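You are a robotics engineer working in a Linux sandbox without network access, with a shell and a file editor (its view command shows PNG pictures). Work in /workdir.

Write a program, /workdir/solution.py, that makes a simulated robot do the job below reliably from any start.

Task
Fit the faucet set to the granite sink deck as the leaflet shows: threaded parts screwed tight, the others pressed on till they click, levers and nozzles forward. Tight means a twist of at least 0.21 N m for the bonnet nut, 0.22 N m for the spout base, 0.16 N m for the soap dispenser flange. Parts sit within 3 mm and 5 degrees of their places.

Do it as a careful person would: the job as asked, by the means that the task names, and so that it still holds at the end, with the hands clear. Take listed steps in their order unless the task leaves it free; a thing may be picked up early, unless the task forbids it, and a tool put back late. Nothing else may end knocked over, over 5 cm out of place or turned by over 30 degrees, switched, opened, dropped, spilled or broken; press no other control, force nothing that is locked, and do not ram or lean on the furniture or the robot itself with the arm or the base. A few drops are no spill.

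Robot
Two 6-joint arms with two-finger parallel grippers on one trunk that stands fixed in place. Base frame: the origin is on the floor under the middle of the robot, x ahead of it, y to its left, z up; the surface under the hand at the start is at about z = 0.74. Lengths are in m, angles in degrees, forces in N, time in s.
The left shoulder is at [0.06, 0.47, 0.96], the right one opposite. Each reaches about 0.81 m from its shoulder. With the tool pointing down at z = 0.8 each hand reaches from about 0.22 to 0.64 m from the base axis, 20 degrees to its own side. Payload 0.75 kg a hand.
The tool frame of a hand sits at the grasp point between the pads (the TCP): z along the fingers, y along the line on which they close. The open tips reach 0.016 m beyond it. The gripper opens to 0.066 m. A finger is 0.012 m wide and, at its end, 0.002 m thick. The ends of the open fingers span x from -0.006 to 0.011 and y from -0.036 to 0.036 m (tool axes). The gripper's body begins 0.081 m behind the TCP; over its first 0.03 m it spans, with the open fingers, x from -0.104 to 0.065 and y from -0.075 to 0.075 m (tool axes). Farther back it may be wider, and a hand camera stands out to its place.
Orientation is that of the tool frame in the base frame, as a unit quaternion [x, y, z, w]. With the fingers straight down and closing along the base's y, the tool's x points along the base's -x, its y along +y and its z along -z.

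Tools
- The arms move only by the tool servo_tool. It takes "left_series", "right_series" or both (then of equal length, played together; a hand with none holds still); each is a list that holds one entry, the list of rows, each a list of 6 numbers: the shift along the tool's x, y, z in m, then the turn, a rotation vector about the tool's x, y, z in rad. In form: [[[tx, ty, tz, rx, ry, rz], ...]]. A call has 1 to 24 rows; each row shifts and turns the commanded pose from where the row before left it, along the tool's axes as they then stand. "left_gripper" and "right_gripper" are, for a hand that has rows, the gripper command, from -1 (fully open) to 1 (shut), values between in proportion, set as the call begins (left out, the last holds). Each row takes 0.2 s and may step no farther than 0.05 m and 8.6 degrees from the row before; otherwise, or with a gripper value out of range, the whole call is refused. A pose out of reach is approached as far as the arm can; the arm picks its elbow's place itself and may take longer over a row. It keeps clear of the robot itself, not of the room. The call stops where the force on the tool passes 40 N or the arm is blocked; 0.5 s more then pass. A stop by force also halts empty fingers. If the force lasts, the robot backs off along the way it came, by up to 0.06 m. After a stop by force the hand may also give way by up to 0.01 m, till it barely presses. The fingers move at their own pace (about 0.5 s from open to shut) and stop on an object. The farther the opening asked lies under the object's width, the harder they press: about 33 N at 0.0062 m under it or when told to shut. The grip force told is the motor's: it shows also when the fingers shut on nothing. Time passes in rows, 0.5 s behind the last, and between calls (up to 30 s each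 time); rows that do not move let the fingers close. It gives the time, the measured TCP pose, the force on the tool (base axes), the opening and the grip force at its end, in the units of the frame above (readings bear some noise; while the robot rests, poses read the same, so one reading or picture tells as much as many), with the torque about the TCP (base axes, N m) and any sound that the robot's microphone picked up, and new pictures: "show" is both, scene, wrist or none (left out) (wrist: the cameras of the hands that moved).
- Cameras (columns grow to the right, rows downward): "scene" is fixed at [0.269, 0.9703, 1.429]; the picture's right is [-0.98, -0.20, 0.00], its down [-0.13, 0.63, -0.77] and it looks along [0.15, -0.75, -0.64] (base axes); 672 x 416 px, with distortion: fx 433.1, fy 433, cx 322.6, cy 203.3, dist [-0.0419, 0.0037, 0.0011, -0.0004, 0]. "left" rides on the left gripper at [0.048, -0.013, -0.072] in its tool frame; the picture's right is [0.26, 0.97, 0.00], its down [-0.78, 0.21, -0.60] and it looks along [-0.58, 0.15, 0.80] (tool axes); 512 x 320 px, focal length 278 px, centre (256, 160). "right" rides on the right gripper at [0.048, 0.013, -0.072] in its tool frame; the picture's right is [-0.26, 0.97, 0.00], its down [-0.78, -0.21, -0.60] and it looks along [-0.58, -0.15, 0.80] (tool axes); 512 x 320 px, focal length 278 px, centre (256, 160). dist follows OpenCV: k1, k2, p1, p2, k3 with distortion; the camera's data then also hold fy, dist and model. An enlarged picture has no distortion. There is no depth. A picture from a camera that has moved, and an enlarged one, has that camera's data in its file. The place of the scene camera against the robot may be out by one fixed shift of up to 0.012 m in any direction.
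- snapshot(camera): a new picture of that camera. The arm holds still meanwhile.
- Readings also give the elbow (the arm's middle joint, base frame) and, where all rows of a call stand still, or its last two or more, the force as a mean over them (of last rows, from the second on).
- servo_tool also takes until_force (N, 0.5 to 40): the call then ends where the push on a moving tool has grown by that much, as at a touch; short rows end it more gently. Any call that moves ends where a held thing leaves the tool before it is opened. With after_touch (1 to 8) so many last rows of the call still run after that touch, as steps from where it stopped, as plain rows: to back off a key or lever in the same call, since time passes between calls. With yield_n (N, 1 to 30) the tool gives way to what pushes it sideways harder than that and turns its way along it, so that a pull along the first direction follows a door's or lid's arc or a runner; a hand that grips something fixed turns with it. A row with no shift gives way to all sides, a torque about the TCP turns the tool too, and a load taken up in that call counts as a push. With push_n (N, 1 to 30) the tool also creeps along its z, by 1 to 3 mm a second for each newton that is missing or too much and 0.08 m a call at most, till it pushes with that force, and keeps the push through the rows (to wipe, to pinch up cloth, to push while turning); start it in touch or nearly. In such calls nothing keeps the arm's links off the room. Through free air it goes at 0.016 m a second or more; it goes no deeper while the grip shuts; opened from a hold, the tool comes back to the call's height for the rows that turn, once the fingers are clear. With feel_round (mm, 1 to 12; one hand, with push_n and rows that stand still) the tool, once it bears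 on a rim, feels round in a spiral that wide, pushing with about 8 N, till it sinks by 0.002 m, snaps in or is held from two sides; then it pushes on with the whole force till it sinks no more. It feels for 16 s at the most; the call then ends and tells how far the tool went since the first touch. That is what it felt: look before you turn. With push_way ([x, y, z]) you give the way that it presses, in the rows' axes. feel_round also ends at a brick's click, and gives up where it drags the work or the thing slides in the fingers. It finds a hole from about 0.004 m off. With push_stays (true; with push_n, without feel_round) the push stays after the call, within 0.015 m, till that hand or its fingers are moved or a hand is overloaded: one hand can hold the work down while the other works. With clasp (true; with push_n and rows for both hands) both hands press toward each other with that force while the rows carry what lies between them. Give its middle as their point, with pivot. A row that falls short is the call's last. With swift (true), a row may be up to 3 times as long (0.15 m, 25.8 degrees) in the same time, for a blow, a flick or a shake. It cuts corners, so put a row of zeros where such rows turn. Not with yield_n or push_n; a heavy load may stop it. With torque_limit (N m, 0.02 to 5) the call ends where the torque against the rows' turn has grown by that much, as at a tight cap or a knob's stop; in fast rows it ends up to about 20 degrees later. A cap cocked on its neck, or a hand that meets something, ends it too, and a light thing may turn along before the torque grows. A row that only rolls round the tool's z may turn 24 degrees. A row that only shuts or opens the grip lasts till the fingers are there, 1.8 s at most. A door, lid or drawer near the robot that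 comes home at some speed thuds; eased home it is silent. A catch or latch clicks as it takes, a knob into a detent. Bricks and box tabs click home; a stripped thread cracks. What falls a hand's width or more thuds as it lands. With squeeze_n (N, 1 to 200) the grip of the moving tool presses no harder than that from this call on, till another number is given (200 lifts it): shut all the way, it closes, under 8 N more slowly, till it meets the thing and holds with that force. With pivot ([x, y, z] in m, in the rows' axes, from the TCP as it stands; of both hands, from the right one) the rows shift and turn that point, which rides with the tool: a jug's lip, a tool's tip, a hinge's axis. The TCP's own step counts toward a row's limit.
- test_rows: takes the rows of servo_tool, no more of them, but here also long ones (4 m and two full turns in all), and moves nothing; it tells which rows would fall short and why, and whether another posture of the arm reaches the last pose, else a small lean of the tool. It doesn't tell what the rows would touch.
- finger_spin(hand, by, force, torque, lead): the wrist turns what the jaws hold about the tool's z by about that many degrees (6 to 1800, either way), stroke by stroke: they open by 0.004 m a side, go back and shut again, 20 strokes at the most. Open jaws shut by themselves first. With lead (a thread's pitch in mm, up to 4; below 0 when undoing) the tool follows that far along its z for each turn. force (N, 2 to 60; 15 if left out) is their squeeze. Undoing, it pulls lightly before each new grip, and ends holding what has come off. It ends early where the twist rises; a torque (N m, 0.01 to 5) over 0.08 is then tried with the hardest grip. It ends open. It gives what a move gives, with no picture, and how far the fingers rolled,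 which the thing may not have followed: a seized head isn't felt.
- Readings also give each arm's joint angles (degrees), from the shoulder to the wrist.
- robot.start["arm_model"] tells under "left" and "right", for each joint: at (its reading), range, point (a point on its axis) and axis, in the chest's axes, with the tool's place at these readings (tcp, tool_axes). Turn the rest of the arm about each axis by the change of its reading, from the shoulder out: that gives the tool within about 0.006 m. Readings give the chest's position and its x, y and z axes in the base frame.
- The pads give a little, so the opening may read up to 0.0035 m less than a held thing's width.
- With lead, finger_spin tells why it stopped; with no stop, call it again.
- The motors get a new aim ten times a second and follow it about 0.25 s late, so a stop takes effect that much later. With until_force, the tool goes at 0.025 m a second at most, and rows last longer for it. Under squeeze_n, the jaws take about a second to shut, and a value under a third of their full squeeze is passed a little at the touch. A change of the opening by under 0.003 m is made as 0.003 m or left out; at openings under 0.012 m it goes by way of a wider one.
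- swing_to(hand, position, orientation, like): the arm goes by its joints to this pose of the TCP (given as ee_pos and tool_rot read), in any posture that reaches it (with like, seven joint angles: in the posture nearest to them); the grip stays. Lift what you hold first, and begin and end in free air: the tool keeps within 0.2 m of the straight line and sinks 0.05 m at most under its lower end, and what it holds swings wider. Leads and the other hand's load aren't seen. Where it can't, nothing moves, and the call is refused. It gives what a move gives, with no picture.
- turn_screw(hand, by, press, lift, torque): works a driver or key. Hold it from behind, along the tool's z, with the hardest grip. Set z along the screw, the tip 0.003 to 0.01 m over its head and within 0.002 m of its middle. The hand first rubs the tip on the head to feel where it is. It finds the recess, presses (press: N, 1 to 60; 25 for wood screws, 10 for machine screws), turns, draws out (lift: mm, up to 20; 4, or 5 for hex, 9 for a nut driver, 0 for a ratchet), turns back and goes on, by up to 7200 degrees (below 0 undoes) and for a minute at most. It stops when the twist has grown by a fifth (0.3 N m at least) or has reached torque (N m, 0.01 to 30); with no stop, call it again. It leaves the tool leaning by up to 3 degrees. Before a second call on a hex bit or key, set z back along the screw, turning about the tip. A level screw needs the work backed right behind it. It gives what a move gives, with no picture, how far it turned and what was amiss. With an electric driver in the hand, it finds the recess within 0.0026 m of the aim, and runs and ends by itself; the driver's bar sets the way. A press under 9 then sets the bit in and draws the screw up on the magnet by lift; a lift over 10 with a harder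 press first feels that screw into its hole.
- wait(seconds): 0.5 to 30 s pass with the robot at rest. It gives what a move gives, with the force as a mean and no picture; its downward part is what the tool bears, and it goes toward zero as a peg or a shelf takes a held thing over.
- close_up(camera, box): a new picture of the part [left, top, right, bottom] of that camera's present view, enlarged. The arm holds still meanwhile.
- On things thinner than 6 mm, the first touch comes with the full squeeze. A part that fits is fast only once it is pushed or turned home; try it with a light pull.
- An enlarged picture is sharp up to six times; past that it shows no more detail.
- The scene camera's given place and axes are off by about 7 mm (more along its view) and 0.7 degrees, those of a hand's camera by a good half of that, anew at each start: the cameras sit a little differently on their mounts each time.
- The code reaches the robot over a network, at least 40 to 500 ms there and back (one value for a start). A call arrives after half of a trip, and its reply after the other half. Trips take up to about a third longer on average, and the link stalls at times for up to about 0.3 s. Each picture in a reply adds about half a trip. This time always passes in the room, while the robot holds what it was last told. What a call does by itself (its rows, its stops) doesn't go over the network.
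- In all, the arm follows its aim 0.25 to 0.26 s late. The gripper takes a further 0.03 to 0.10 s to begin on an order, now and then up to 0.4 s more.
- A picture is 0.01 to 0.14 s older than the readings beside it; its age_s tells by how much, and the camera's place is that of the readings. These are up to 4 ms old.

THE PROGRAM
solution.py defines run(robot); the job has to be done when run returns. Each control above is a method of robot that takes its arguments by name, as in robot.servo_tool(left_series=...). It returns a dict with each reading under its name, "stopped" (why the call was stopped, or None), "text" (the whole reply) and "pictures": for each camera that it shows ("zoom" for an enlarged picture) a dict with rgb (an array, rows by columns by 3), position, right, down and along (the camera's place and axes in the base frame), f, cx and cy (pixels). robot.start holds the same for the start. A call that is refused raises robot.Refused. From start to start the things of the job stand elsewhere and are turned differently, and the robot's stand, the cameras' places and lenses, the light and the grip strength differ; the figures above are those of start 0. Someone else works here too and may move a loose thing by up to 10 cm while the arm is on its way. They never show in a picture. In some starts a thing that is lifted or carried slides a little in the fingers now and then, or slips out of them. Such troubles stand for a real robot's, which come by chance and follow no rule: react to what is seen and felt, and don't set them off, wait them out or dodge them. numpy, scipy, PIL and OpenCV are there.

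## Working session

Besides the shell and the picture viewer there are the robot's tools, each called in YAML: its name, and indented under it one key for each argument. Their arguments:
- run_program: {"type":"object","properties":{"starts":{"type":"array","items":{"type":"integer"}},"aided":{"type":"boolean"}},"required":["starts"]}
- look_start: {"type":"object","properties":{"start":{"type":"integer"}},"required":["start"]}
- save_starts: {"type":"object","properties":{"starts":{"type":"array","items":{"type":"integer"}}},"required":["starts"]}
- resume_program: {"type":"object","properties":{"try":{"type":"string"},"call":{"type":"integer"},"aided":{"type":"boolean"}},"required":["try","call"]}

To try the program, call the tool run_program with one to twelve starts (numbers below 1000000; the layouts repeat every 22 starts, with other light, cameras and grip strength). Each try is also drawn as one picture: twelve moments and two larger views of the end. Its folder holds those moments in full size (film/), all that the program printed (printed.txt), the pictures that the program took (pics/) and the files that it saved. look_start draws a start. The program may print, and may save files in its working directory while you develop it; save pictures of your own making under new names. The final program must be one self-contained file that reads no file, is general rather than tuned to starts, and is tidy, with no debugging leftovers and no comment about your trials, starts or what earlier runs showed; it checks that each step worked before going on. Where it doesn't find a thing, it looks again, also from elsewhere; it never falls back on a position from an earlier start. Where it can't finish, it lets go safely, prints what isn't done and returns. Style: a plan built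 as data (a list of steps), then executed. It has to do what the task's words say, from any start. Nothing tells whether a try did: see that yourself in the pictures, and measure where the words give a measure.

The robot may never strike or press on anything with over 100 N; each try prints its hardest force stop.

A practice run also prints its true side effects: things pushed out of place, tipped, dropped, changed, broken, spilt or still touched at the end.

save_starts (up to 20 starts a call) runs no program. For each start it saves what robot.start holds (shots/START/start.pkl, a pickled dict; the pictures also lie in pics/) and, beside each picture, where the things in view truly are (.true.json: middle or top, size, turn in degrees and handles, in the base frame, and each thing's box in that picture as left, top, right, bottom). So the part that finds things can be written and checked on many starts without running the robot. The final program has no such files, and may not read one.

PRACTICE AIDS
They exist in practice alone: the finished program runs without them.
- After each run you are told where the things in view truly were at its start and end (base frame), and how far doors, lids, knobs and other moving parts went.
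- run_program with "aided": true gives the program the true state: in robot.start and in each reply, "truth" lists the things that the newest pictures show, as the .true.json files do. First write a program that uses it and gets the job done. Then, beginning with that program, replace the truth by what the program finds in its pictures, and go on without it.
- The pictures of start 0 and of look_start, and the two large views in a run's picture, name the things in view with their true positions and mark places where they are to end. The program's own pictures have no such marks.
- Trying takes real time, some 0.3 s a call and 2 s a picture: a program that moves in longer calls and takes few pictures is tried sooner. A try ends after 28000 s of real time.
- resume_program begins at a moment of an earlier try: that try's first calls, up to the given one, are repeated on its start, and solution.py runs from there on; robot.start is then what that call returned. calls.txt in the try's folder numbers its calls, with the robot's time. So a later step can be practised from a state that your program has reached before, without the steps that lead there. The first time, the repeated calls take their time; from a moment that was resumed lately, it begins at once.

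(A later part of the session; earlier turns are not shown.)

run_program:
  starts: [3,16,14,0,5]
  aided: false

```text
start 3: the program ran to its end; ended at 39 s after 18 calls; force stops 0; side effects: none; picture: runs/037_start3/film.png
truly, at the start (base frame, m): granite sink deck middle [0.536, 0.183, 0.791], turned -83.0 degrees; red faucet cartridge middle [0.562, -0.131, 0.796], turned -88.0 degrees; handle escutcheon middle [0.334, 0.518, 0.758], turned -167.0 degrees; blue faucet cartridge middle [0.565, -0.187, 0.796], turned -88.0 degrees; handle escutcheon middle [0.315, 0.044, 0.758], turned -87.0 degrees; spout gasket middle [0.447, -0.164, 0.787], turned -88.0 degrees; soap pump middle [0.309, -0.066, 0.748], turned -19.0 degrees; side sprayer middle [0.499, 0.662, 0.754], turned -30.0 degrees; bonnet nut middle [0.397, 0.304, 0.748], turned 96.0 degrees; hot lever handle middle [0.361, 0.678, 0.756], turned 46.0 degrees; red index button middle [0.506, -0.134, 0.779], turned -88.0 degrees; bonnet nut middle [0.415, 0.39, 0.748], turned -52.0 degrees; cold lever handle middle [0.383, 0.14, 0.756], turned 31.0 degrees; blue index button middle [0.509, -0.19, 0.779], turned -88.0 degrees; spout base middle [0.303, 0.206, 0.76], turned -89.0 degrees; gooseneck spout middle [0.547, 0.519, 0.848], turned -88.0 degrees
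truly, at the end (base frame, m): granite sink deck middle [0.536, 0.183, 0.791], turned -83.0 degrees; red faucet cartridge middle [0.562, -0.131, 0.796], turned -88.0 degrees; handle escutcheon middle [0.334, 0.518, 0.758], turned -167.0 degrees; blue faucet cartridge middle [0.565, -0.187, 0.796], turned -88.0 degrees; handle escutcheon middle [0.315, 0.044, 0.758], turned -87.0 degrees; spout gasket middle [0.449, -0.165, 0.787], turned -85.0 degrees; soap pump middle [0.309, -0.066, 0.748], turned -19.0 degrees; side sprayer middle [0.499, 0.662, 0.754], turned -30.0 degrees; bonnet nut middle [0.397, 0.304, 0.748], turned 96.0 degrees; hot lever handle middle [0.361, 0.678, 0.756], turned 46.0 degrees; red index button middle [0.506, -0.134, 0.779], turned -88.0 degrees; bonnet nut middle [0.415, 0.39, 0.748], turned -52.0 degrees; cold lever handle middle [0.383, 0.14, 0.756], turned 31.0 degrees; blue index button middle [0.509, -0.19, 0.779], turned -88.0 degrees; spout base middle [0.303, 0.206, 0.76], turned -89.0 degrees; gooseneck spout middle [0.547, 0.519, 0.848], turned -88.0 degrees
gasket: the gasket is not in the fingers

start 16: the program ran to its end; ended at 156 s after 99 calls; force stops 0; side effects: none; picture: runs/037_start16/film.png
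truly, at the start (base frame, m): granite sink deck middle [0.487, 0.016, 0.791], turned -89.0 degrees; red faucet cartridge middle [0.487, -0.302, 0.796], turned -90.0 degrees; handle escutcheon middle [0.287, 0.011, 0.758], turned 23.0 degrees; blue faucet cartridge middle [0.487, -0.358, 0.796], turned -90.0 degrees; handle escutcheon middle [0.281, -0.194, 0.758], turned 108.0 degrees; spout gasket middle [0.37, -0.33, 0.787], turned -90.0 degrees; soap pump middle [0.63, -0.364, 0.748], turned -179.0 degrees; side sprayer middle [0.372, 0.442, 0.754], turned 2.0 degrees; bonnet nut middle [0.269, 0.252, 0.748], turned -175.0 degrees; hot lever handle middle [0.359, 0.263, 0.756], turned -28.0 degrees; red index button middle [0.431, -0.302, 0.779], turned -90.0 degrees; bonnet nut middle [0.289, -0.126, 0.748], turned 89.0 degrees; cold lever handle middle [0.286, -0.378, 0.756], turned 2.0 degrees; blue index button middle [0.431, -0.358, 0.779], turned -90.0 degrees; spout base middle [0.272, 0.105, 0.76], turned -90.0 degrees; gooseneck spout middle [0.539, 0.382, 0.848], turned -89.0 degrees
truly, at the end (base frame, m): granite sink deck middle [0.487, 0.016, 0.791], turned -89.0 degrees; red faucet cartridge middle [0.487, -0.302, 0.796], turned -90.0 degrees; blue faucet cartridge middle [0.487, -0.358, 0.796], turned -90.0 degrees; handle escutcheon middle [0.281, -0.194, 0.758], turned 108.0 degrees; spout gasket middle [0.486, 0.055, 0.809], turned -9.0 degrees; soap pump middle [0.63, -0.364, 0.748], turned -179.0 degrees; side sprayer middle [0.372, 0.442, 0.754], turned 2.0 degrees; bonnet nut middle [0.269, 0.252, 0.748], turned -175.0 degrees; hot lever handle middle [0.359, 0.263, 0.756], turned -28.0 degrees; red index button middle [0.431,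 -0.302, 0.779], turned -90.0 degrees; bonnet nut middle [0.289, -0.126, 0.748], turned 89.0 degrees; cold lever handle middle [0.286, -0.378, 0.756], turned 2.0 degrees; blue index button middle [0.431, -0.358, 0.779], turned -90.0 degrees; spout base middle [0.272, 0.105, 0.76], turned -90.0 degrees; gooseneck spout middle [0.539, 0.382, 0.848], turned -89.0 degrees; soap dispenser flange middle [0.608, -0.164, 0.752], turned -58.0 degrees
gasket fitted at the spout stud

start 14: the program ran to its end; ended at 148 s after 128 calls; force stops 0; side effects: none; picture: runs/037_start14/film.png
truly, at the start (base frame, m): granite sink deck middle [0.528, 0.037, 0.791], turned -92.0 degrees; red faucet cartridge middle [0.487, -0.302, 0.796], turned -90.0 degrees; handle escutcheon middle [0.454, 0.517, 0.758], turned -165.0 degrees; blue faucet cartridge middle [0.487, -0.358, 0.796], turned -90.0 degrees; handle escutcheon middle [0.3, -0.195, 0.758], turned 137.0 degrees; spout gasket middle [0.37, -0.33, 0.787], turned -90.0 degrees; soap pump middle [0.492, -0.442, 0.748], turned -90.0 degrees; side sprayer middle [0.269, 0.297, 0.754], turned -136.0 degrees; bonnet nut middle [0.381, 0.406, 0.748], turned -87.0 degrees; hot lever handle middle [0.348, 0.244, 0.756], turned 6.0 degrees; red index button middle [0.431, -0.302, 0.779], turned -90.0 degrees; bonnet nut middle [0.291, -0.08, 0.748], turned -8.0 degrees; cold lever handle middle [0.406, -0.186, 0.756], turned 55.0 degrees; blue index button middle [0.431, -0.358, 0.779], turned -90.0 degrees; gooseneck spout middle [0.578, 0.4, 0.848], turned -83.0 degrees; soap dispenser flange middle [0.284, -0.298, 0.752], turned -58.0 degrees
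truly, at the end (base frame, m): granite sink deck middle [0.528, 0.037, 0.791], turned -92.0 degrees; red faucet cartridge middle [0.487, -0.302, 0.796], turned -90.0 degrees; handle escutcheon middle [0.454, 0.517, 0.758], turned -165.0 degrees; blue faucet cartridge middle [0.487, -0.358, 0.796], turned -90.0 degrees; handle escutcheon middle [0.3, -0.195, 0.758], turned 137.0 degrees; spout gasket middle [0.496, 0.095, 0.809], turned 105.0 degrees; soap pump middle [0.492, -0.442, 0.748], turned -90.0 degrees; side sprayer middle [0.269, 0.297, 0.754], turned -136.0 degrees; bonnet nut middle [0.381, 0.406, 0.748], turned -87.0 degrees; hot lever handle middle [0.348, 0.244, 0.756], turned 6.0 degrees; red index button middle [0.431, -0.302, 0.779], turned -90.0 degrees; bonnet nut middle [0.291, -0.08, 0.748], turned -8.0 degrees; cold lever handle middle [0.406, -0.186, 0.756], turned 55.0 degrees; blue index button middle [0.431, -0.358, 0.779], turned -90.0 degrees; spout base middle [0.304, 0.08, 0.76], turned -172.0 degrees; gooseneck spout middle [0.578, 0.4, 0.848], turned -83.0 degrees
gasket: Singular matrix
the gasket is not in the fingers

start 0: the program ran to its end; ended at 55 s after 24 calls; force stops 0; side effects: none; picture: runs/037_start0/film.png
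truly, at the start (base frame, m): granite sink deck middle [0.615, 0.182, 0.791], turned 91.0 degrees; red faucet cartridge middle [0.498, -0.139, 0.796], turned -86.0 degrees; handle escutcheon middle [0.33, 0.446, 0.758], turned -55.0 degrees; blue faucet cartridge middle [0.502, -0.195, 0.796], turned -86.0 degrees; handle escutcheon middle [0.309, -0.009, 0.758], turned 180.0 degrees; spout gasket middle [0.383, -0.174, 0.787], turned -86.0 degrees; soap pump middle [0.468, -0.317, 0.748], turned 33.0 degrees; side sprayer middle [0.343, 0.552, 0.754], turned 39.0 degrees; bonnet nut middle [0.482, 0.012, 0.748], turned 140.0 degrees; hot lever handle middle [0.409, 0.396, 0.756], turned 167.0 degrees; red index button middle [0.442, -0.143, 0.779], turned -86.0 degrees; bonnet nut middle [0.378, 0.0, 0.748], turned -85.0 degrees; cold lever handle middle [0.455, 0.124, 0.756], turned 143.0 degrees; blue index button middle [0.446, -0.199, 0.779], turned -86.0 degrees; spout base middle [0.368, 0.254, 0.76], turned 39.0 degrees; gooseneck spout middle [0.585, 0.524, 0.848], turned -88.0 degrees
truly, at the end (base frame, m): granite sink deck middle [0.615, 0.182, 0.791], turned 91.0 degrees; red faucet cartridge middle [0.498, -0.139, 0.796], turned -86.0 degrees; handle escutcheon middle [0.33, 0.446, 0.758], turned -55.0 degrees; blue faucet cartridge middle [0.501, -0.195, 0.796], turned -86.0 degrees; handle escutcheon middle [0.309, -0.009, 0.758], turned 180.0 degrees; spout gasket middle [0.383, -0.174, 0.787], turned -86.0 degrees; soap pump middle [0.468, -0.317, 0.748], turned 33.0 degrees; side sprayer middle [0.343, 0.552, 0.754], turned 39.0 degrees; bonnet nut middle [0.482, 0.012, 0.748], turned 140.0 degrees; hot lever handle middle [0.409, 0.396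, 0.756], turned 167.0 degrees; red index button middle [0.442, -0.143, 0.779], turned -86.0 degrees; bonnet nut middle [0.378, 0.0, 0.748], turned -85.0 degrees; cold lever handle middle [0.455, 0.124, 0.756], turned 143.0 degrees; blue index button middle [0.445, -0.198, 0.779], turned -86.0 degrees; spout base middle [0.368, 0.254, 0.76], turned 39.0 degrees; gooseneck spout middle [0.585, 0.524, 0.848], turned -88.0 degrees
gasket: the gasket is not in the fingers

start 5: the program ran to its end; ended at 42 s after 18 calls; force stops 0; side effects: none; picture: runs/037_start5/film.png
truly, at the start (base frame, m): granite sink deck middle [0.505, 0.015, 0.791], turned -90.0 degrees; red faucet cartridge middle [0.465, -0.344, 0.796], turned -89.0 degrees; handle escutcheon middle [0.403, 0.269, 0.758], turned -95.0 degrees; blue faucet cartridge middle [0.466, -0.4, 0.796], turned -89.0 degrees; handle escutcheon middle [0.317, -0.155, 0.758], turned -50.0 degrees; spout gasket middle [0.349, -0.375, 0.787], turned -89.0 degrees; soap pump middle [0.301, -0.265, 0.748], turned -162.0 degrees; side sprayer middle [0.453, 0.48, 0.754], turned -23.0 degrees; bonnet nut middle [0.299, 0.4, 0.748], turned 59.0 degrees; hot lever handle middle [0.38, 0.18, 0.756], turned -171.0 degrees; red index button middle [0.409, -0.345, 0.779], turned -89.0 degrees; bonnet nut middle [0.279, -0.079, 0.748], turned 92.0 degrees; cold lever handle middle [0.402, -0.096, 0.756], turned 180.0 degrees; blue index button middle [0.41, -0.401, 0.779], turned -89.0 degrees; spout base middle [0.301, 0.222, 0.76], turned 43.0 degrees; gooseneck spout middle [0.494, 0.36, 0.848], turned -90.0 degrees
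truly, at the end (base frame, m): granite sink deck middle [0.505, 0.015, 0.791], turned -90.0 degrees; red faucet cartridge middle [0.459, -0.344, 0.796], turned -88.0 degrees; handle escutcheon middle [0.403, 0.269, 0.758], turned -95.0 degrees; blue faucet cartridge middle [0.461, -0.4, 0.796], turned -88.0 degrees; handle escutcheon middle [0.317, -0.155, 0.758], turned -50.0 degrees; spout gasket middle [0.349, -0.375, 0.787], turned -90.0 degrees; soap pump middle [0.301, -0.265, 0.748], turned -162.0 degrees; side sprayer middle [0.453, 0.48, 0.754], turned -23.0 degrees; bonnet nut middle [0.299, 0.4, 0.748], turned 59.0 degrees; hot lever handle middle [0.38, 0.18, 0.756], turned -171.0 degrees; red index button middle [0.404, -0.346, 0.779], turned -88.0 degrees; bonnet nut middle [0.279, -0.079, 0.748], turned 92.0 degrees; cold lever handle middle [0.402, -0.096, 0.756], turned 180.0 degrees; blue index button middle [0.405, -0.401, 0.779], turned -88.0 degrees; spout base middle [0.301, 0.222, 0.76], turned 43.0 degrees; gooseneck spout middle [0.494, 0.36, 0.848], turned -90.0 degrees
gasket: the gasket is not in the fingers
```

```bash
cd /workdir; ls; ls src; wc -l src/*.py
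```

```text
dev
pics
runs
shots
solution.py
src
start0
tmp
00_head.py
10_arm.py
15_shapes.py
20_view.py
30_fit.py
40_scene.py
45_find.py
50_grasp.py
60_route.py
70_work.py
72_survey.py
75_plan.py
80_fitter.py
85_deck.py
90_job.py
   102 src/00_head.py
   249 src/10_arm.py
   202 src/15_shapes.py
   187 src/20_view.py
   135 src/30_fit.py
   131 src/40_scene.py
   101 src/45_find.py
   163 src/50_grasp.py
   180 src/60_route.py
   226 src/70_work.py
   204 src/72_survey.py
    44 src/75_plan.py
   279 src/80_fitter.py
   103 src/85_deck.py
   108 src/90_job.py
  2414 total
```

```bash
cd /workdir; ls runs | tail -20; for d in runs/037_*; do echo == $d; tail -30 $d/out.txt | cut -c1-220; done
```

```text
033_start3
033_start7
034_start6
035_start0
035_start10
035_start14
035_start16
035_start3
035_start7
036_start0
036_start14
036_start16
036_start3
036_start5
036_start7
037_start0
037_start14
037_start16
037_start3
037_start5
== runs/037_start0
2 t7 l n17  at [219.8 550.5 1119.8] err [-0.2 0.5 -0.2] [-0.2 -0.1 -0.1] F[4 2 3] T[0.12 -0.16 0.05] gap 66.1 
4 t13 r n20  at [220.2 -550.2 1120.6] err [0.2 -0.2 0.6] [-0.0 -0.1 -0.0] F[5 -2 4] T[-0.04 -0.15 0.00] gap 66.1 
SNAP 0_6 6
STEP 0 gasket #6 t15
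7 t17 r n3  at [220.1 -550.5 1119.6] err [0.1 -0.5 -0.4] [0.1 0.2 0.1] F[-0 0 3] T[0.08 0.14 -0.04] gap 66.1 
8 t20 l n8  at [401.9 482.2 1100.5] err [27.5 635.7 266.6] [23.0 21.7 50.7] F[-6 1 -2] T[0.02 0.23 -0.01] gap 66.1 
9 t25 l n24  at [372.3 -154.3 834.8] err [-2.1 -0.8 0.9] [-0.0 -0.1 -0.2] F[-6 10 2] T[0.18 0.11 -0.05] gap 66.1 
   fit gasket 3.5 score 0.77 moved [0.4 -0.9 -0.8] turned [-0.0 -0.0 -0.1] -> [381.3 -172.3 787.3]
  grab #9 l cost 3 grip gasket -2/9.0 tilt 40 at [381 -172 789]
10 t27 l n3  at [373.3 -154.9 824.7] err [-1.2 -1.6 2.4] [-0.1 -0.1 0.1] F[-1 3 3] T[0.21 0.17 -0.06] gap 66.1 
11 t28 l n4  at [376.1 -159.5 817.1] err [-0.4 -0.7 1.8] [0.0 -0.3 -0.0] F[-7 13 2] T[-0.20 -0.08 0.07] gap 66.1 
12 t30 l n4  at [378.9 -164.5 808.4] err [0.2 0.4 0.8] [-0.0 -0.3 0.1] F[-7 14 2] T[-0.20 -0.08 0.01] gap 66.1 
13 t32 l n4  at [380.0 -168.7 802.9] err [0.0 -0.2 -0.2] [0.0 -0.3 0.1] F[-7 14 2] T[-0.21 -0.09 0.01] gap 66.1 
14 t33 l n2 {'squeeze_n': 2.5} at [380.4 -169.2 802.8] err [0.4 -0.7 -0.3] [-0.3 -0.3 0.0] F[0 0 3] T[0.21 0.09 -0.08] gap 63.7 
15 t35 l n9  at [381.0 -170.7 831.1] err [1.0 -2.2 -20.0] [-0.5 -0.7 -0.0] F[-0 2 -0] T[0.03 0.04 -0.01] gap 50.0 stopped in row 4 (left hand): the held thing left the tool; the commanded pose is now the measured one
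   fit gasket 1.2 score 0.19 moved [-2.0 0.1 -1.0] turned [-0.3 0.8 0.2] -> [5.7 0.1 12.9]
   fit gasket 3.5 score 0.67 moved [-7.0 0.4 -6.0] turned [-1.8 17.6 4.9] -> [0.9 0.6 7.6]
   ring lean 17.9 at [-229.2 -320.6 14.6] hold [0.9 0.6 7.6] gap 0.05 0.0
18 t38 l n4  at [439.0 -106.0 827.2] err [-167.0 -248.4 -30.6] [18.5 45.5 -74.5] F[5 -9 -4] T[-0.19 -0.03 -0.03] gap 0.0 
19 t44 l n24  at [605.7 144.8 858.1] err [-0.3 2.4 0.3] [0.3 0.1 0.2] F[-7 8 3] T[0.03 -0.02 0.19] gap 0.0 
  TROUBLE #19 Lost('the gasket is not in the fingers') < fit mount hook line_up travel feel_load
21 t46 l n2  at [605.8 144.6 858.1] err [-0.2 2.2 0.3] [0.3 0.1 0.2] F[-7 7 3] T[0.03 0.02 0.20] gap 0.0 
22 t48 l n6  at [584.1 131.9 863.0] err [-0.1 0.6 0.0] [0.0 0.2 -0.0] F[9 -10 -6] T[-0.03 0.05 -0.23] gap 0.0 
23 t50 l n6  at [605.1 271.6 954.7] err [385.1 -278.4 -165.3] [33.2 -61.4 31.4] F[9 -7 -2] T[-0.07 -0.04 -0.20] gap 0.0 
24 t55 l n24  at [221.8 550.4 1118.3] err [1.8 0.4 -1.7] [-0.1 0.1 -0.1] F[5 2 3] T[0.09 -0.10 0.01] gap 0.0 
LEFT ['gasket'] #24 t 55 cpu 4 real 48 MB 199
== runs/037_start14
105 t118 r n2  at [530.0 82.0 838.4] err [3.7 7.0 -12.9] [0.0 0.3 0.4] F[-0 3 3] T[-0.16 0.12 0.09] gap 50.7 
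106 t119 r n2  at [530.0 82.1 838.1] err [3.7 7.1 -13.2] [0.1 0.3 0.3] F[-1 2 3] T[-0.15 0.10 0.08] gap 50.7 
107 t120 r n1  at [529.9 82.1 837.9] err [3.5 7.1 -13.4] [0.1 0.3 0.3] F[-1 3 3] T[-0.12 0.10 0.04] gap 50.7 
   fit gasket 1.2 score 0.67 moved [0.5 -0.1 -2.7] turned [1.9 -0.4 -0.3] -> [9.5 0.1 7.0]
   fit gasket 3.5 score 0.69 moved [0.6 -0.0 -3.0] turned [2.6 -0.0 -0.5] -> [9.6 0.2 6.7]
   ring lean 36.0 at [-1.7 -2.2 21.2] hold [9.5 0.1 7.0] gap 0.0507 1.3
109 t121 r n2  at [529.6 82.1 837.5] err [3.2 7.0 -13.8] [0.1 0.4 0.4] F[0 1 -0] T[-0.08 0.01 0.02] gap 50.4 stopped in row 1 (right hand): the held thing left the tool; the commanded pose is now the measured one
110 t122 r n1  at [529.5 82.1 837.5] err [-0.0 0.1 0.0] [-0.0 -0.1 0.1] F[2 1 0] T[-0.08 0.02 0.02] gap 50.1 
   fit gasket 1.2 score 0.66 moved [-0.1 -0.2 -1.3] turned [1.4 1.1 -0.3] -> [9.4 -0.2 5.7]
   fit gasket 3.5 score 0.70 moved [-0.0 -0.2 -1.6] turned [1.9 1.6 -0.8] -> [9.5 -0.1 5.4]
   ring lean 35.1 at [-2.3 -3.0 21.8] hold [9.4 -0.2 5.7] gap 0.0501 2.5
112 t125 r n2  at [537.3 90.7 841.3] err [7.7 8.6 3.8] [1.5 -1.0 0.2] F[6 9 1] T[-0.12 0.20 0.08] gap 30.8 stopped in row 2 (right hand): the held thing left the tool; the commanded pose is now the measured one
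113 t126 r n1  at [534.4 93.2 840.1] err [-2.9 2.5 -1.2] [0.0 0.0 0.2] F[3 5 1] T[0.11 0.01 -0.02] gap 23.5 
   fit gasket 1.2 score 0.16 moved [-0.1 0.5 -0.2] turned [-0.1 -0.2 -0.6] -> [9.3 0.4 5.5]
   fit gasket 3.5 score 0.25 moved [-5.2 -0.3 -5.9] turned [-0.2 21.3 1.4] -> [4.7 -0.3 -0.4]
   ring lean 16.0 at [2.4 7.2 31.9] hold [4.7 -0.4 -0.4] gap 0.0235 1.7
115 t128 r n2  at [550.5 87.5 845.5] err [13.2 -3.2 4.2] [1.3 -1.4 -0.3] F[-4 -4 1] T[0.00 0.05 0.04] gap 0.0 
116 t129 r n2  at [547.6 80.7 841.9] err [10.4 -10.0 0.6] [2.2 -2.2 -1.2] F[21 18 4] T[-0.06 0.03 0.04] gap 0.0 
117 t130 r n2  at [545.1 76.7 843.3] err [7.8 -13.9 2.0] [2.6 -2.8 -2.0] F[25 17 4] T[-0.07 -0.06 0.06] gap 0.0 
118 t131 r n2  at [544.3 76.2 843.7] err [7.0 -14.5 2.4] [2.9 -3.5 -2.4] F[27 14 5] T[-0.03 -0.01 0.09] gap 0.0 
119 t132 r n2  at [543.8 75.8 843.8] err [6.5 -14.9 2.5] [3.3 -4.2 -3.1] F[30 14 7] T[-0.03 0.01 0.04] gap 0.0 
120 t133 r n2  at [543.6 75.9 843.6] err [6.3 -14.8 2.3] [3.6 -4.5 -3.6] F[27 6 10] T[-0.07 -0.03 0.06] gap 0.0 
121 t134 r n2  at [543.6 75.5 843.6] err [6.3 -15.1 2.3] [3.9 -4.6 -4.3] F[26 4 11] T[-0.07 0.00 0.06] gap 0.0 
122 t135 r n2  at [543.9 75.5 843.7] err [6.6 -15.2 2.4] [4.1 -4.7 -5.0] F[18 -7 15] T[-0.15 0.12 0.10] gap 0.0 
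123 t136 r n1  at [543.8 75.5 843.6] err [6.5 -15.2 2.3] [4.0 -4.8 -5.0] F[19 -8 16] T[-0.20 0.12 -0.01] gap 0.0 
  TROUBLE #124 LinAlgError('Singular matrix') < fit mount hook measure_hold measure_hold locate_ locate sightings __init__ inverse inv _raise_linalgerror_singular
127 t143 r n23  at [375.7 -322.9 815.0] err [-0.6 -1.7 -0.4] [0.1 -0.1 0.3] F[2 0 3] T[0.07 0.13 0.10] gap 0.0 
  FREE TROUBLE #127 Lost('the gasket is not in the fingers') < free_hand set_down travel feel_load
128 t148 r n22  at [220.0 -549.7 1119.4] err [-0.0 0.3 -0.6] [0.3 0.2 0.0] F[1 -0 -5] T[-0.01 -0.20 0.03] gap 0.0 
LEFT ['gasket'] #128 t 148 cpu 8 real 208 MB 205
== runs/037_start16
79 t123 r n2  at [483.6 55.4 847.8] err [2.2 1.8 -6.9] [-0.8 0.8 -0.0] F[-7 -10 -1] T[0.14 -0.10 0.05] gap 50.3 
80 t124 r n2  at [483.7 55.6 848.1] err [2.3 2.0 -6.6] [-0.8 0.8 -0.0] F[-7 -10 -2] T[0.11 -0.13 0.11] gap 50.3 
81 t126 r n2  at [484.0 55.9 848.9] err [2.7 2.3 -5.8] [-0.7 0.7 0.0] F[-7 -9 -0] T[-0.06 0.01 -0.04] gap 50.3 
82 t127 r n1  at [484.3 55.9 849.0] err [2.9 2.3 -5.7] [-0.7 0.7 -0.0] F[-6 -7 0] T[-0.09 0.03 -0.01] gap 50.3 
   fit gasket 1.2 score 0.73 moved [-1.1 0.1 1.6] turned [-0.1 -1.0 0.0] -> [5.9 -0.0 12.6]
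   fit gasket 3.5 score 0.76 moved [-1.2 0.0 1.9] turned [-0.1 -1.3 0.1] -> [5.7 -0.1 12.9]
   ring lean 15.4 at [-1.3 -0.3 26.3] hold [5.9 -0.0 12.6] gap 0.0503 1.4
84 t129 r n2  at [484.6 56.0 849.0] err [3.2 2.4 -5.7] [-0.6 0.7 -0.0] F[-4 -7 2] T[-0.22 0.14 -0.08] gap 50.3 
85 t131 r n2  at [485.2 57.4 849.3] err [3.8 3.8 -5.3] [-0.3 0.4 0.2] F[-2 -3 3] T[-0.16 0.13 -0.07] gap 50.5 
86 t132 r n2  at [485.8 57.6 848.1] err [4.5 4.0 -6.6] [-0.0 0.1 0.2] F[2 3 3] T[-0.19 0.10 -0.08] gap 50.5 
87 t133 r n2  at [485.0 55.8 842.8] err [3.6 2.2 -11.9] [-0.2 0.3 0.0] F[5 5 3] T[-0.17 0.15 -0.05] gap 50.3 
88 t135 r n2  at [484.6 54.9 841.0] err [3.2 1.3 -13.7] [-0.3 0.4 -0.1] F[4 5 1] T[-0.14 0.14 -0.07] gap 50.3 
89 t136 r n2  at [484.4 54.9 840.5] err [3.0 1.3 -14.2] [-0.3 0.4 -0.1] F[4 5 0] T[-0.03 0.03 0.01] gap 50.3 
90 t137 r n2  at [484.1 54.8 840.4] err [2.8 1.2 -14.3] [-0.4 0.4 -0.1] F[1 2 -0] T[0.19 -0.10 0.06] gap 50.3 
91 t139 r n2  at [483.2 54.6 841.4] err [1.9 1.0 -13.3] [-0.7 0.8 -0.2] F[-7 -9 -0] T[0.17 -0.14 0.08] gap 50.3 
92 t140 r n1  at [483.3 54.7 841.6] err [1.9 1.1 -13.1] [-0.7 0.8 -0.2] F[-6 -9 -1] T[0.15 -0.12 0.05] gap 50.3 
   fit gasket 1.2 score 0.35 moved [-1.6 -0.4 -0.9] turned [0.0 3.0 -0.0] -> [4.4 -0.5 11.7]
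   fit gasket 3.5 score 0.55 moved [0.1 -0.4 1.3] turned [-1.2 17.0 1.3] -> [6.3 -0.4 13.6]
   ring lean 1.9 at [-1.9 -1.7 17.8] hold [6.3 -0.4 13.6] gap 0.0503 0.8
  drop #93 lean 1.9 at [-1.9 -1.7 17.8] gap 0.0503
94 t143 r n2  at [483.4 55.6 842.5] err [2.0 2.0 -12.2] [-0.5 0.7 -0.1] F[2 3 0] T[-0.19 0.08 -0.03] gap 66.0 
95 t145 r n6  at [473.5 50.1 875.5] err [3.8 4.8 0.3] [0.1 -0.1 -0.2] F[9 13 -2] T[0.03 0.02 0.02] gap 66.0 
96 t147 r n4  at [437.9 38.5 906.2] err [1.2 -1.2 1.0] [-0.1 -0.1 -0.3] F[8 12 -1] T[-0.10 0.10 0.00] gap 66.0 
   fit deck+ 2 score 0.51 moved [0.2 0.2 0.2] turned [-0.0 0.0 0.2] -> [0.3 -1.7 0.4]
   fit gasket 0.4 score 0.69 moved [0.0 -0.3 -0.7] turned [0.2 -0.2 -0.0] -> [487.6 57.4 808.5]
   fit gasket 1 score 0.38 moved [-0.9 -0.8 -11.6] turned [11.6 -12.8 0.0] -> [487.0 57.1 813.6]
  check #97 h -0.7 turn 0.0 lean 0
98 t150 r n5  at [513.3 -119.6 975.9] err [293.3 430.4 -144.1] [1.7 -29.4 26.9] F[9 8 0] T[0.11 -0.17 0.06] gap 66.0 
99 t156 r n24  at [219.9 -550.9 1121.3] err [-0.1 -0.9 1.3] [-0.1 -0.2 0.3] F[5 -2 4] T[-0.14 -0.14 -0.01] gap 66.0 
LEFT [] #99 t 156 cpu 7 real 213 MB 213
== runs/037_start3
2 t6 l n12  at [221.0 548.6 1120.7] err [1.0 -1.4 0.7] [0.0 0.0 0.1] F[4 2 4] T[0.03 -0.20 0.03] gap 66.1 
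4 t12 r n24  at [221.0 -549.6 1119.1] err [1.0 0.4 -0.9] [-0.0 -0.0 -0.1] F[4 -2 4] T[0.08 0.10 -0.03] gap 66.1 
SNAP 0_6 6
STEP 0 gasket #6 t14
7 t21 r n21  at [452.8 -169.8 833.7] err [-0.0 -1.7 1.3] [-0.0 0.0 0.2] F[-6 -5 1] T[-0.11 0.17 -0.02] gap 66.1 
   fit gasket 3.5 score 0.83 moved [0.4 -0.0 0.4] turned [-0.0 -0.0 -0.4] -> [450.8 -167.7 787.2]
  grab #7 r cost 8 grip gasket -2/9.0 tilt 10 at [451 -168 789] > [354 -8]
8 t23 r n3  at [448.6 -167.5 829.0] err [-0.3 -0.0 1.5] [0.0 0.0 -0.0] F[2 1 3] T[-0.12 0.20 -0.04] gap 66.1 
9 t24 r n4  at [449.1 -167.1 819.2] err [-1.3 0.6 0.6] [-0.0 0.1 0.2] F[1 0 3] T[-0.11 0.16 -0.05] gap 66.1 
10 t25 r n4  at [451.2 -167.7 808.1] err [-1.0 0.2 -0.6] [-0.0 0.2 0.2] F[-1 -1 2] T[-0.11 0.17 -0.06] gap 66.1 
11 t27 r n4  at [451.5 -169.1 801.3] err [-1.7 -1.0 -1.6] [-0.3 0.4 0.2] F[-4 -3 2] T[-0.13 0.16 -0.05] gap 66.1 
12 t29 r n2 {'squeeze_n': 2.5} at [451.8 -169.1 801.1] err [-1.4 -1.0 -1.8] [-0.3 0.4 0.2] F[-4 -3 3] T[-0.09 0.12 -0.05] gap 48.7 
13 t31 r n9  at [454.1 -167.8 847.8] err [0.9 0.3 -3.0] [0.0 0.0 0.3] F[2 2 1] T[-0.08 0.15 0.00] gap 29.4 stopped in row 7 (right hand): the held thing left the tool; the commanded pose is now the measured one
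  TROUBLE #13 Lost('the gasket is not in the fingers') < fit mount lift feel_load
15 t32 r n2  at [453.9 -167.3 847.7] err [-0.3 0.5 -0.1] [0.2 0.1 -0.1] F[2 1 0] T[-0.18 0.14 -0.05] gap 29.4 
16 t34 r n6  at [454.0 -166.2 883.4] err [4.1 1.0 10.9] [1.1 -1.2 -0.1] F[0 -1 -4] T[0.07 -0.17 0.02] gap 29.4 
18 t39 r n20  at [220.9 -549.0 1120.8] err [0.9 1.0 0.8] [-0.1 -0.3 0.0] F[4 -1 3] T[-0.13 -0.12 -0.03] gap 29.4 
LEFT ['gasket'] #18 t 39 cpu 6 real 43 MB 194
== runs/037_start5
2 t7 l n17  at [220.6 550.0 1119.7] err [0.6 -0.0 -0.3] [-0.2 -0.1 -0.1] F[5 2 3] T[0.06 -0.26 0.01] gap 66.0 
4 t13 r n19  at [221.1 -550.2 1119.3] err [1.1 -0.2 -0.7] [0.2 -0.0 -0.1] F[5 -2 3] T[-0.11 -0.22 0.01] gap 66.0 
SNAP 0_6 6
STEP 0 gasket #6 t15
7 t20 r n18  at [341.3 -376.7 835.7] err [0.6 -0.4 0.4] [-0.3 0.1 -0.1] F[1 -0 4] T[-0.02 0.22 0.08] gap 66.0 
   fit gasket 3.5 score 0.72 moved [0.4 1.3 -0.5] turned [-0.0 -0.0 0.4] -> [341.3 -377.1 788.8]
  grab #7 r cost 2 grip gasket -2/9.0 tilt 15 at [341 -377 790]
8 t22 r n3  at [341.5 -381.8 829.3] err [-0.1 -0.4 0.4] [-0.2 0.1 -0.1] F[0 0 4] T[0.02 0.17 0.06] gap 66.0 
9 t24 r n4  at [341.2 -379.4 820.1] err [-0.2 -0.3 -0.1] [0.1 0.1 0.1] F[1 -0 4] T[-0.02 0.25 0.07] gap 66.0 
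10 t26 r n4  at [341.6 -376.6 811.3] err [0.4 -0.1 0.8] [0.1 0.2 0.0] F[1 -0 4] T[-0.01 0.23 0.07] gap 66.0 
11 t27 r n4  at [340.4 -374.6 805.1] err [-0.6 0.4 0.4] [0.0 0.1 0.1] F[1 -0 4] T[-0.01 0.18 0.08] gap 66.0 
12 t29 r n2 {'squeeze_n': 2.5} at [341.1 -374.6 803.7] err [0.0 0.4 -1.1] [-0.1 0.0 -0.1] F[1 -0 3] T[0.01 -0.02 -0.01] gap 51.5 
13 t32 r n8  at [340.9 -374.5 844.1] err [-0.2 0.4 -8.7] [-0.3 0.2 0.1] F[-1 -1 -0] T[-0.03 -0.14 -0.02] gap 31.3 stopped in row 6 (right hand): the held thing left the tool; the commanded pose is now the measured one
  TROUBLE #13 Lost('the gasket is not in the fingers') < fit mount lift feel_load
15 t34 r n2  at [340.9 -374.5 844.1] err [0.0 0.0 0.0] [0.1 0.0 -0.1] F[-1 -0 -0] T[-0.02 -0.14 0.01] gap 31.3 
16 t36 r n6  at [344.2 -380.5 871.9] err [2.7 0.4 3.6] [0.5 -0.9 -0.1] F[1 0 -6] T[0.03 -0.23 -0.08] gap 31.3 
18 t42 r n17  at [220.5 -550.5 1119.7] err [0.5 -0.5 -0.3] [0.0 0.4 0.1] F[2 -0 -4] T[-0.04 -0.22 0.03] gap 31.3 
LEFT ['gasket'] #18 t 42 cpu 4 real 43 MB 198
```

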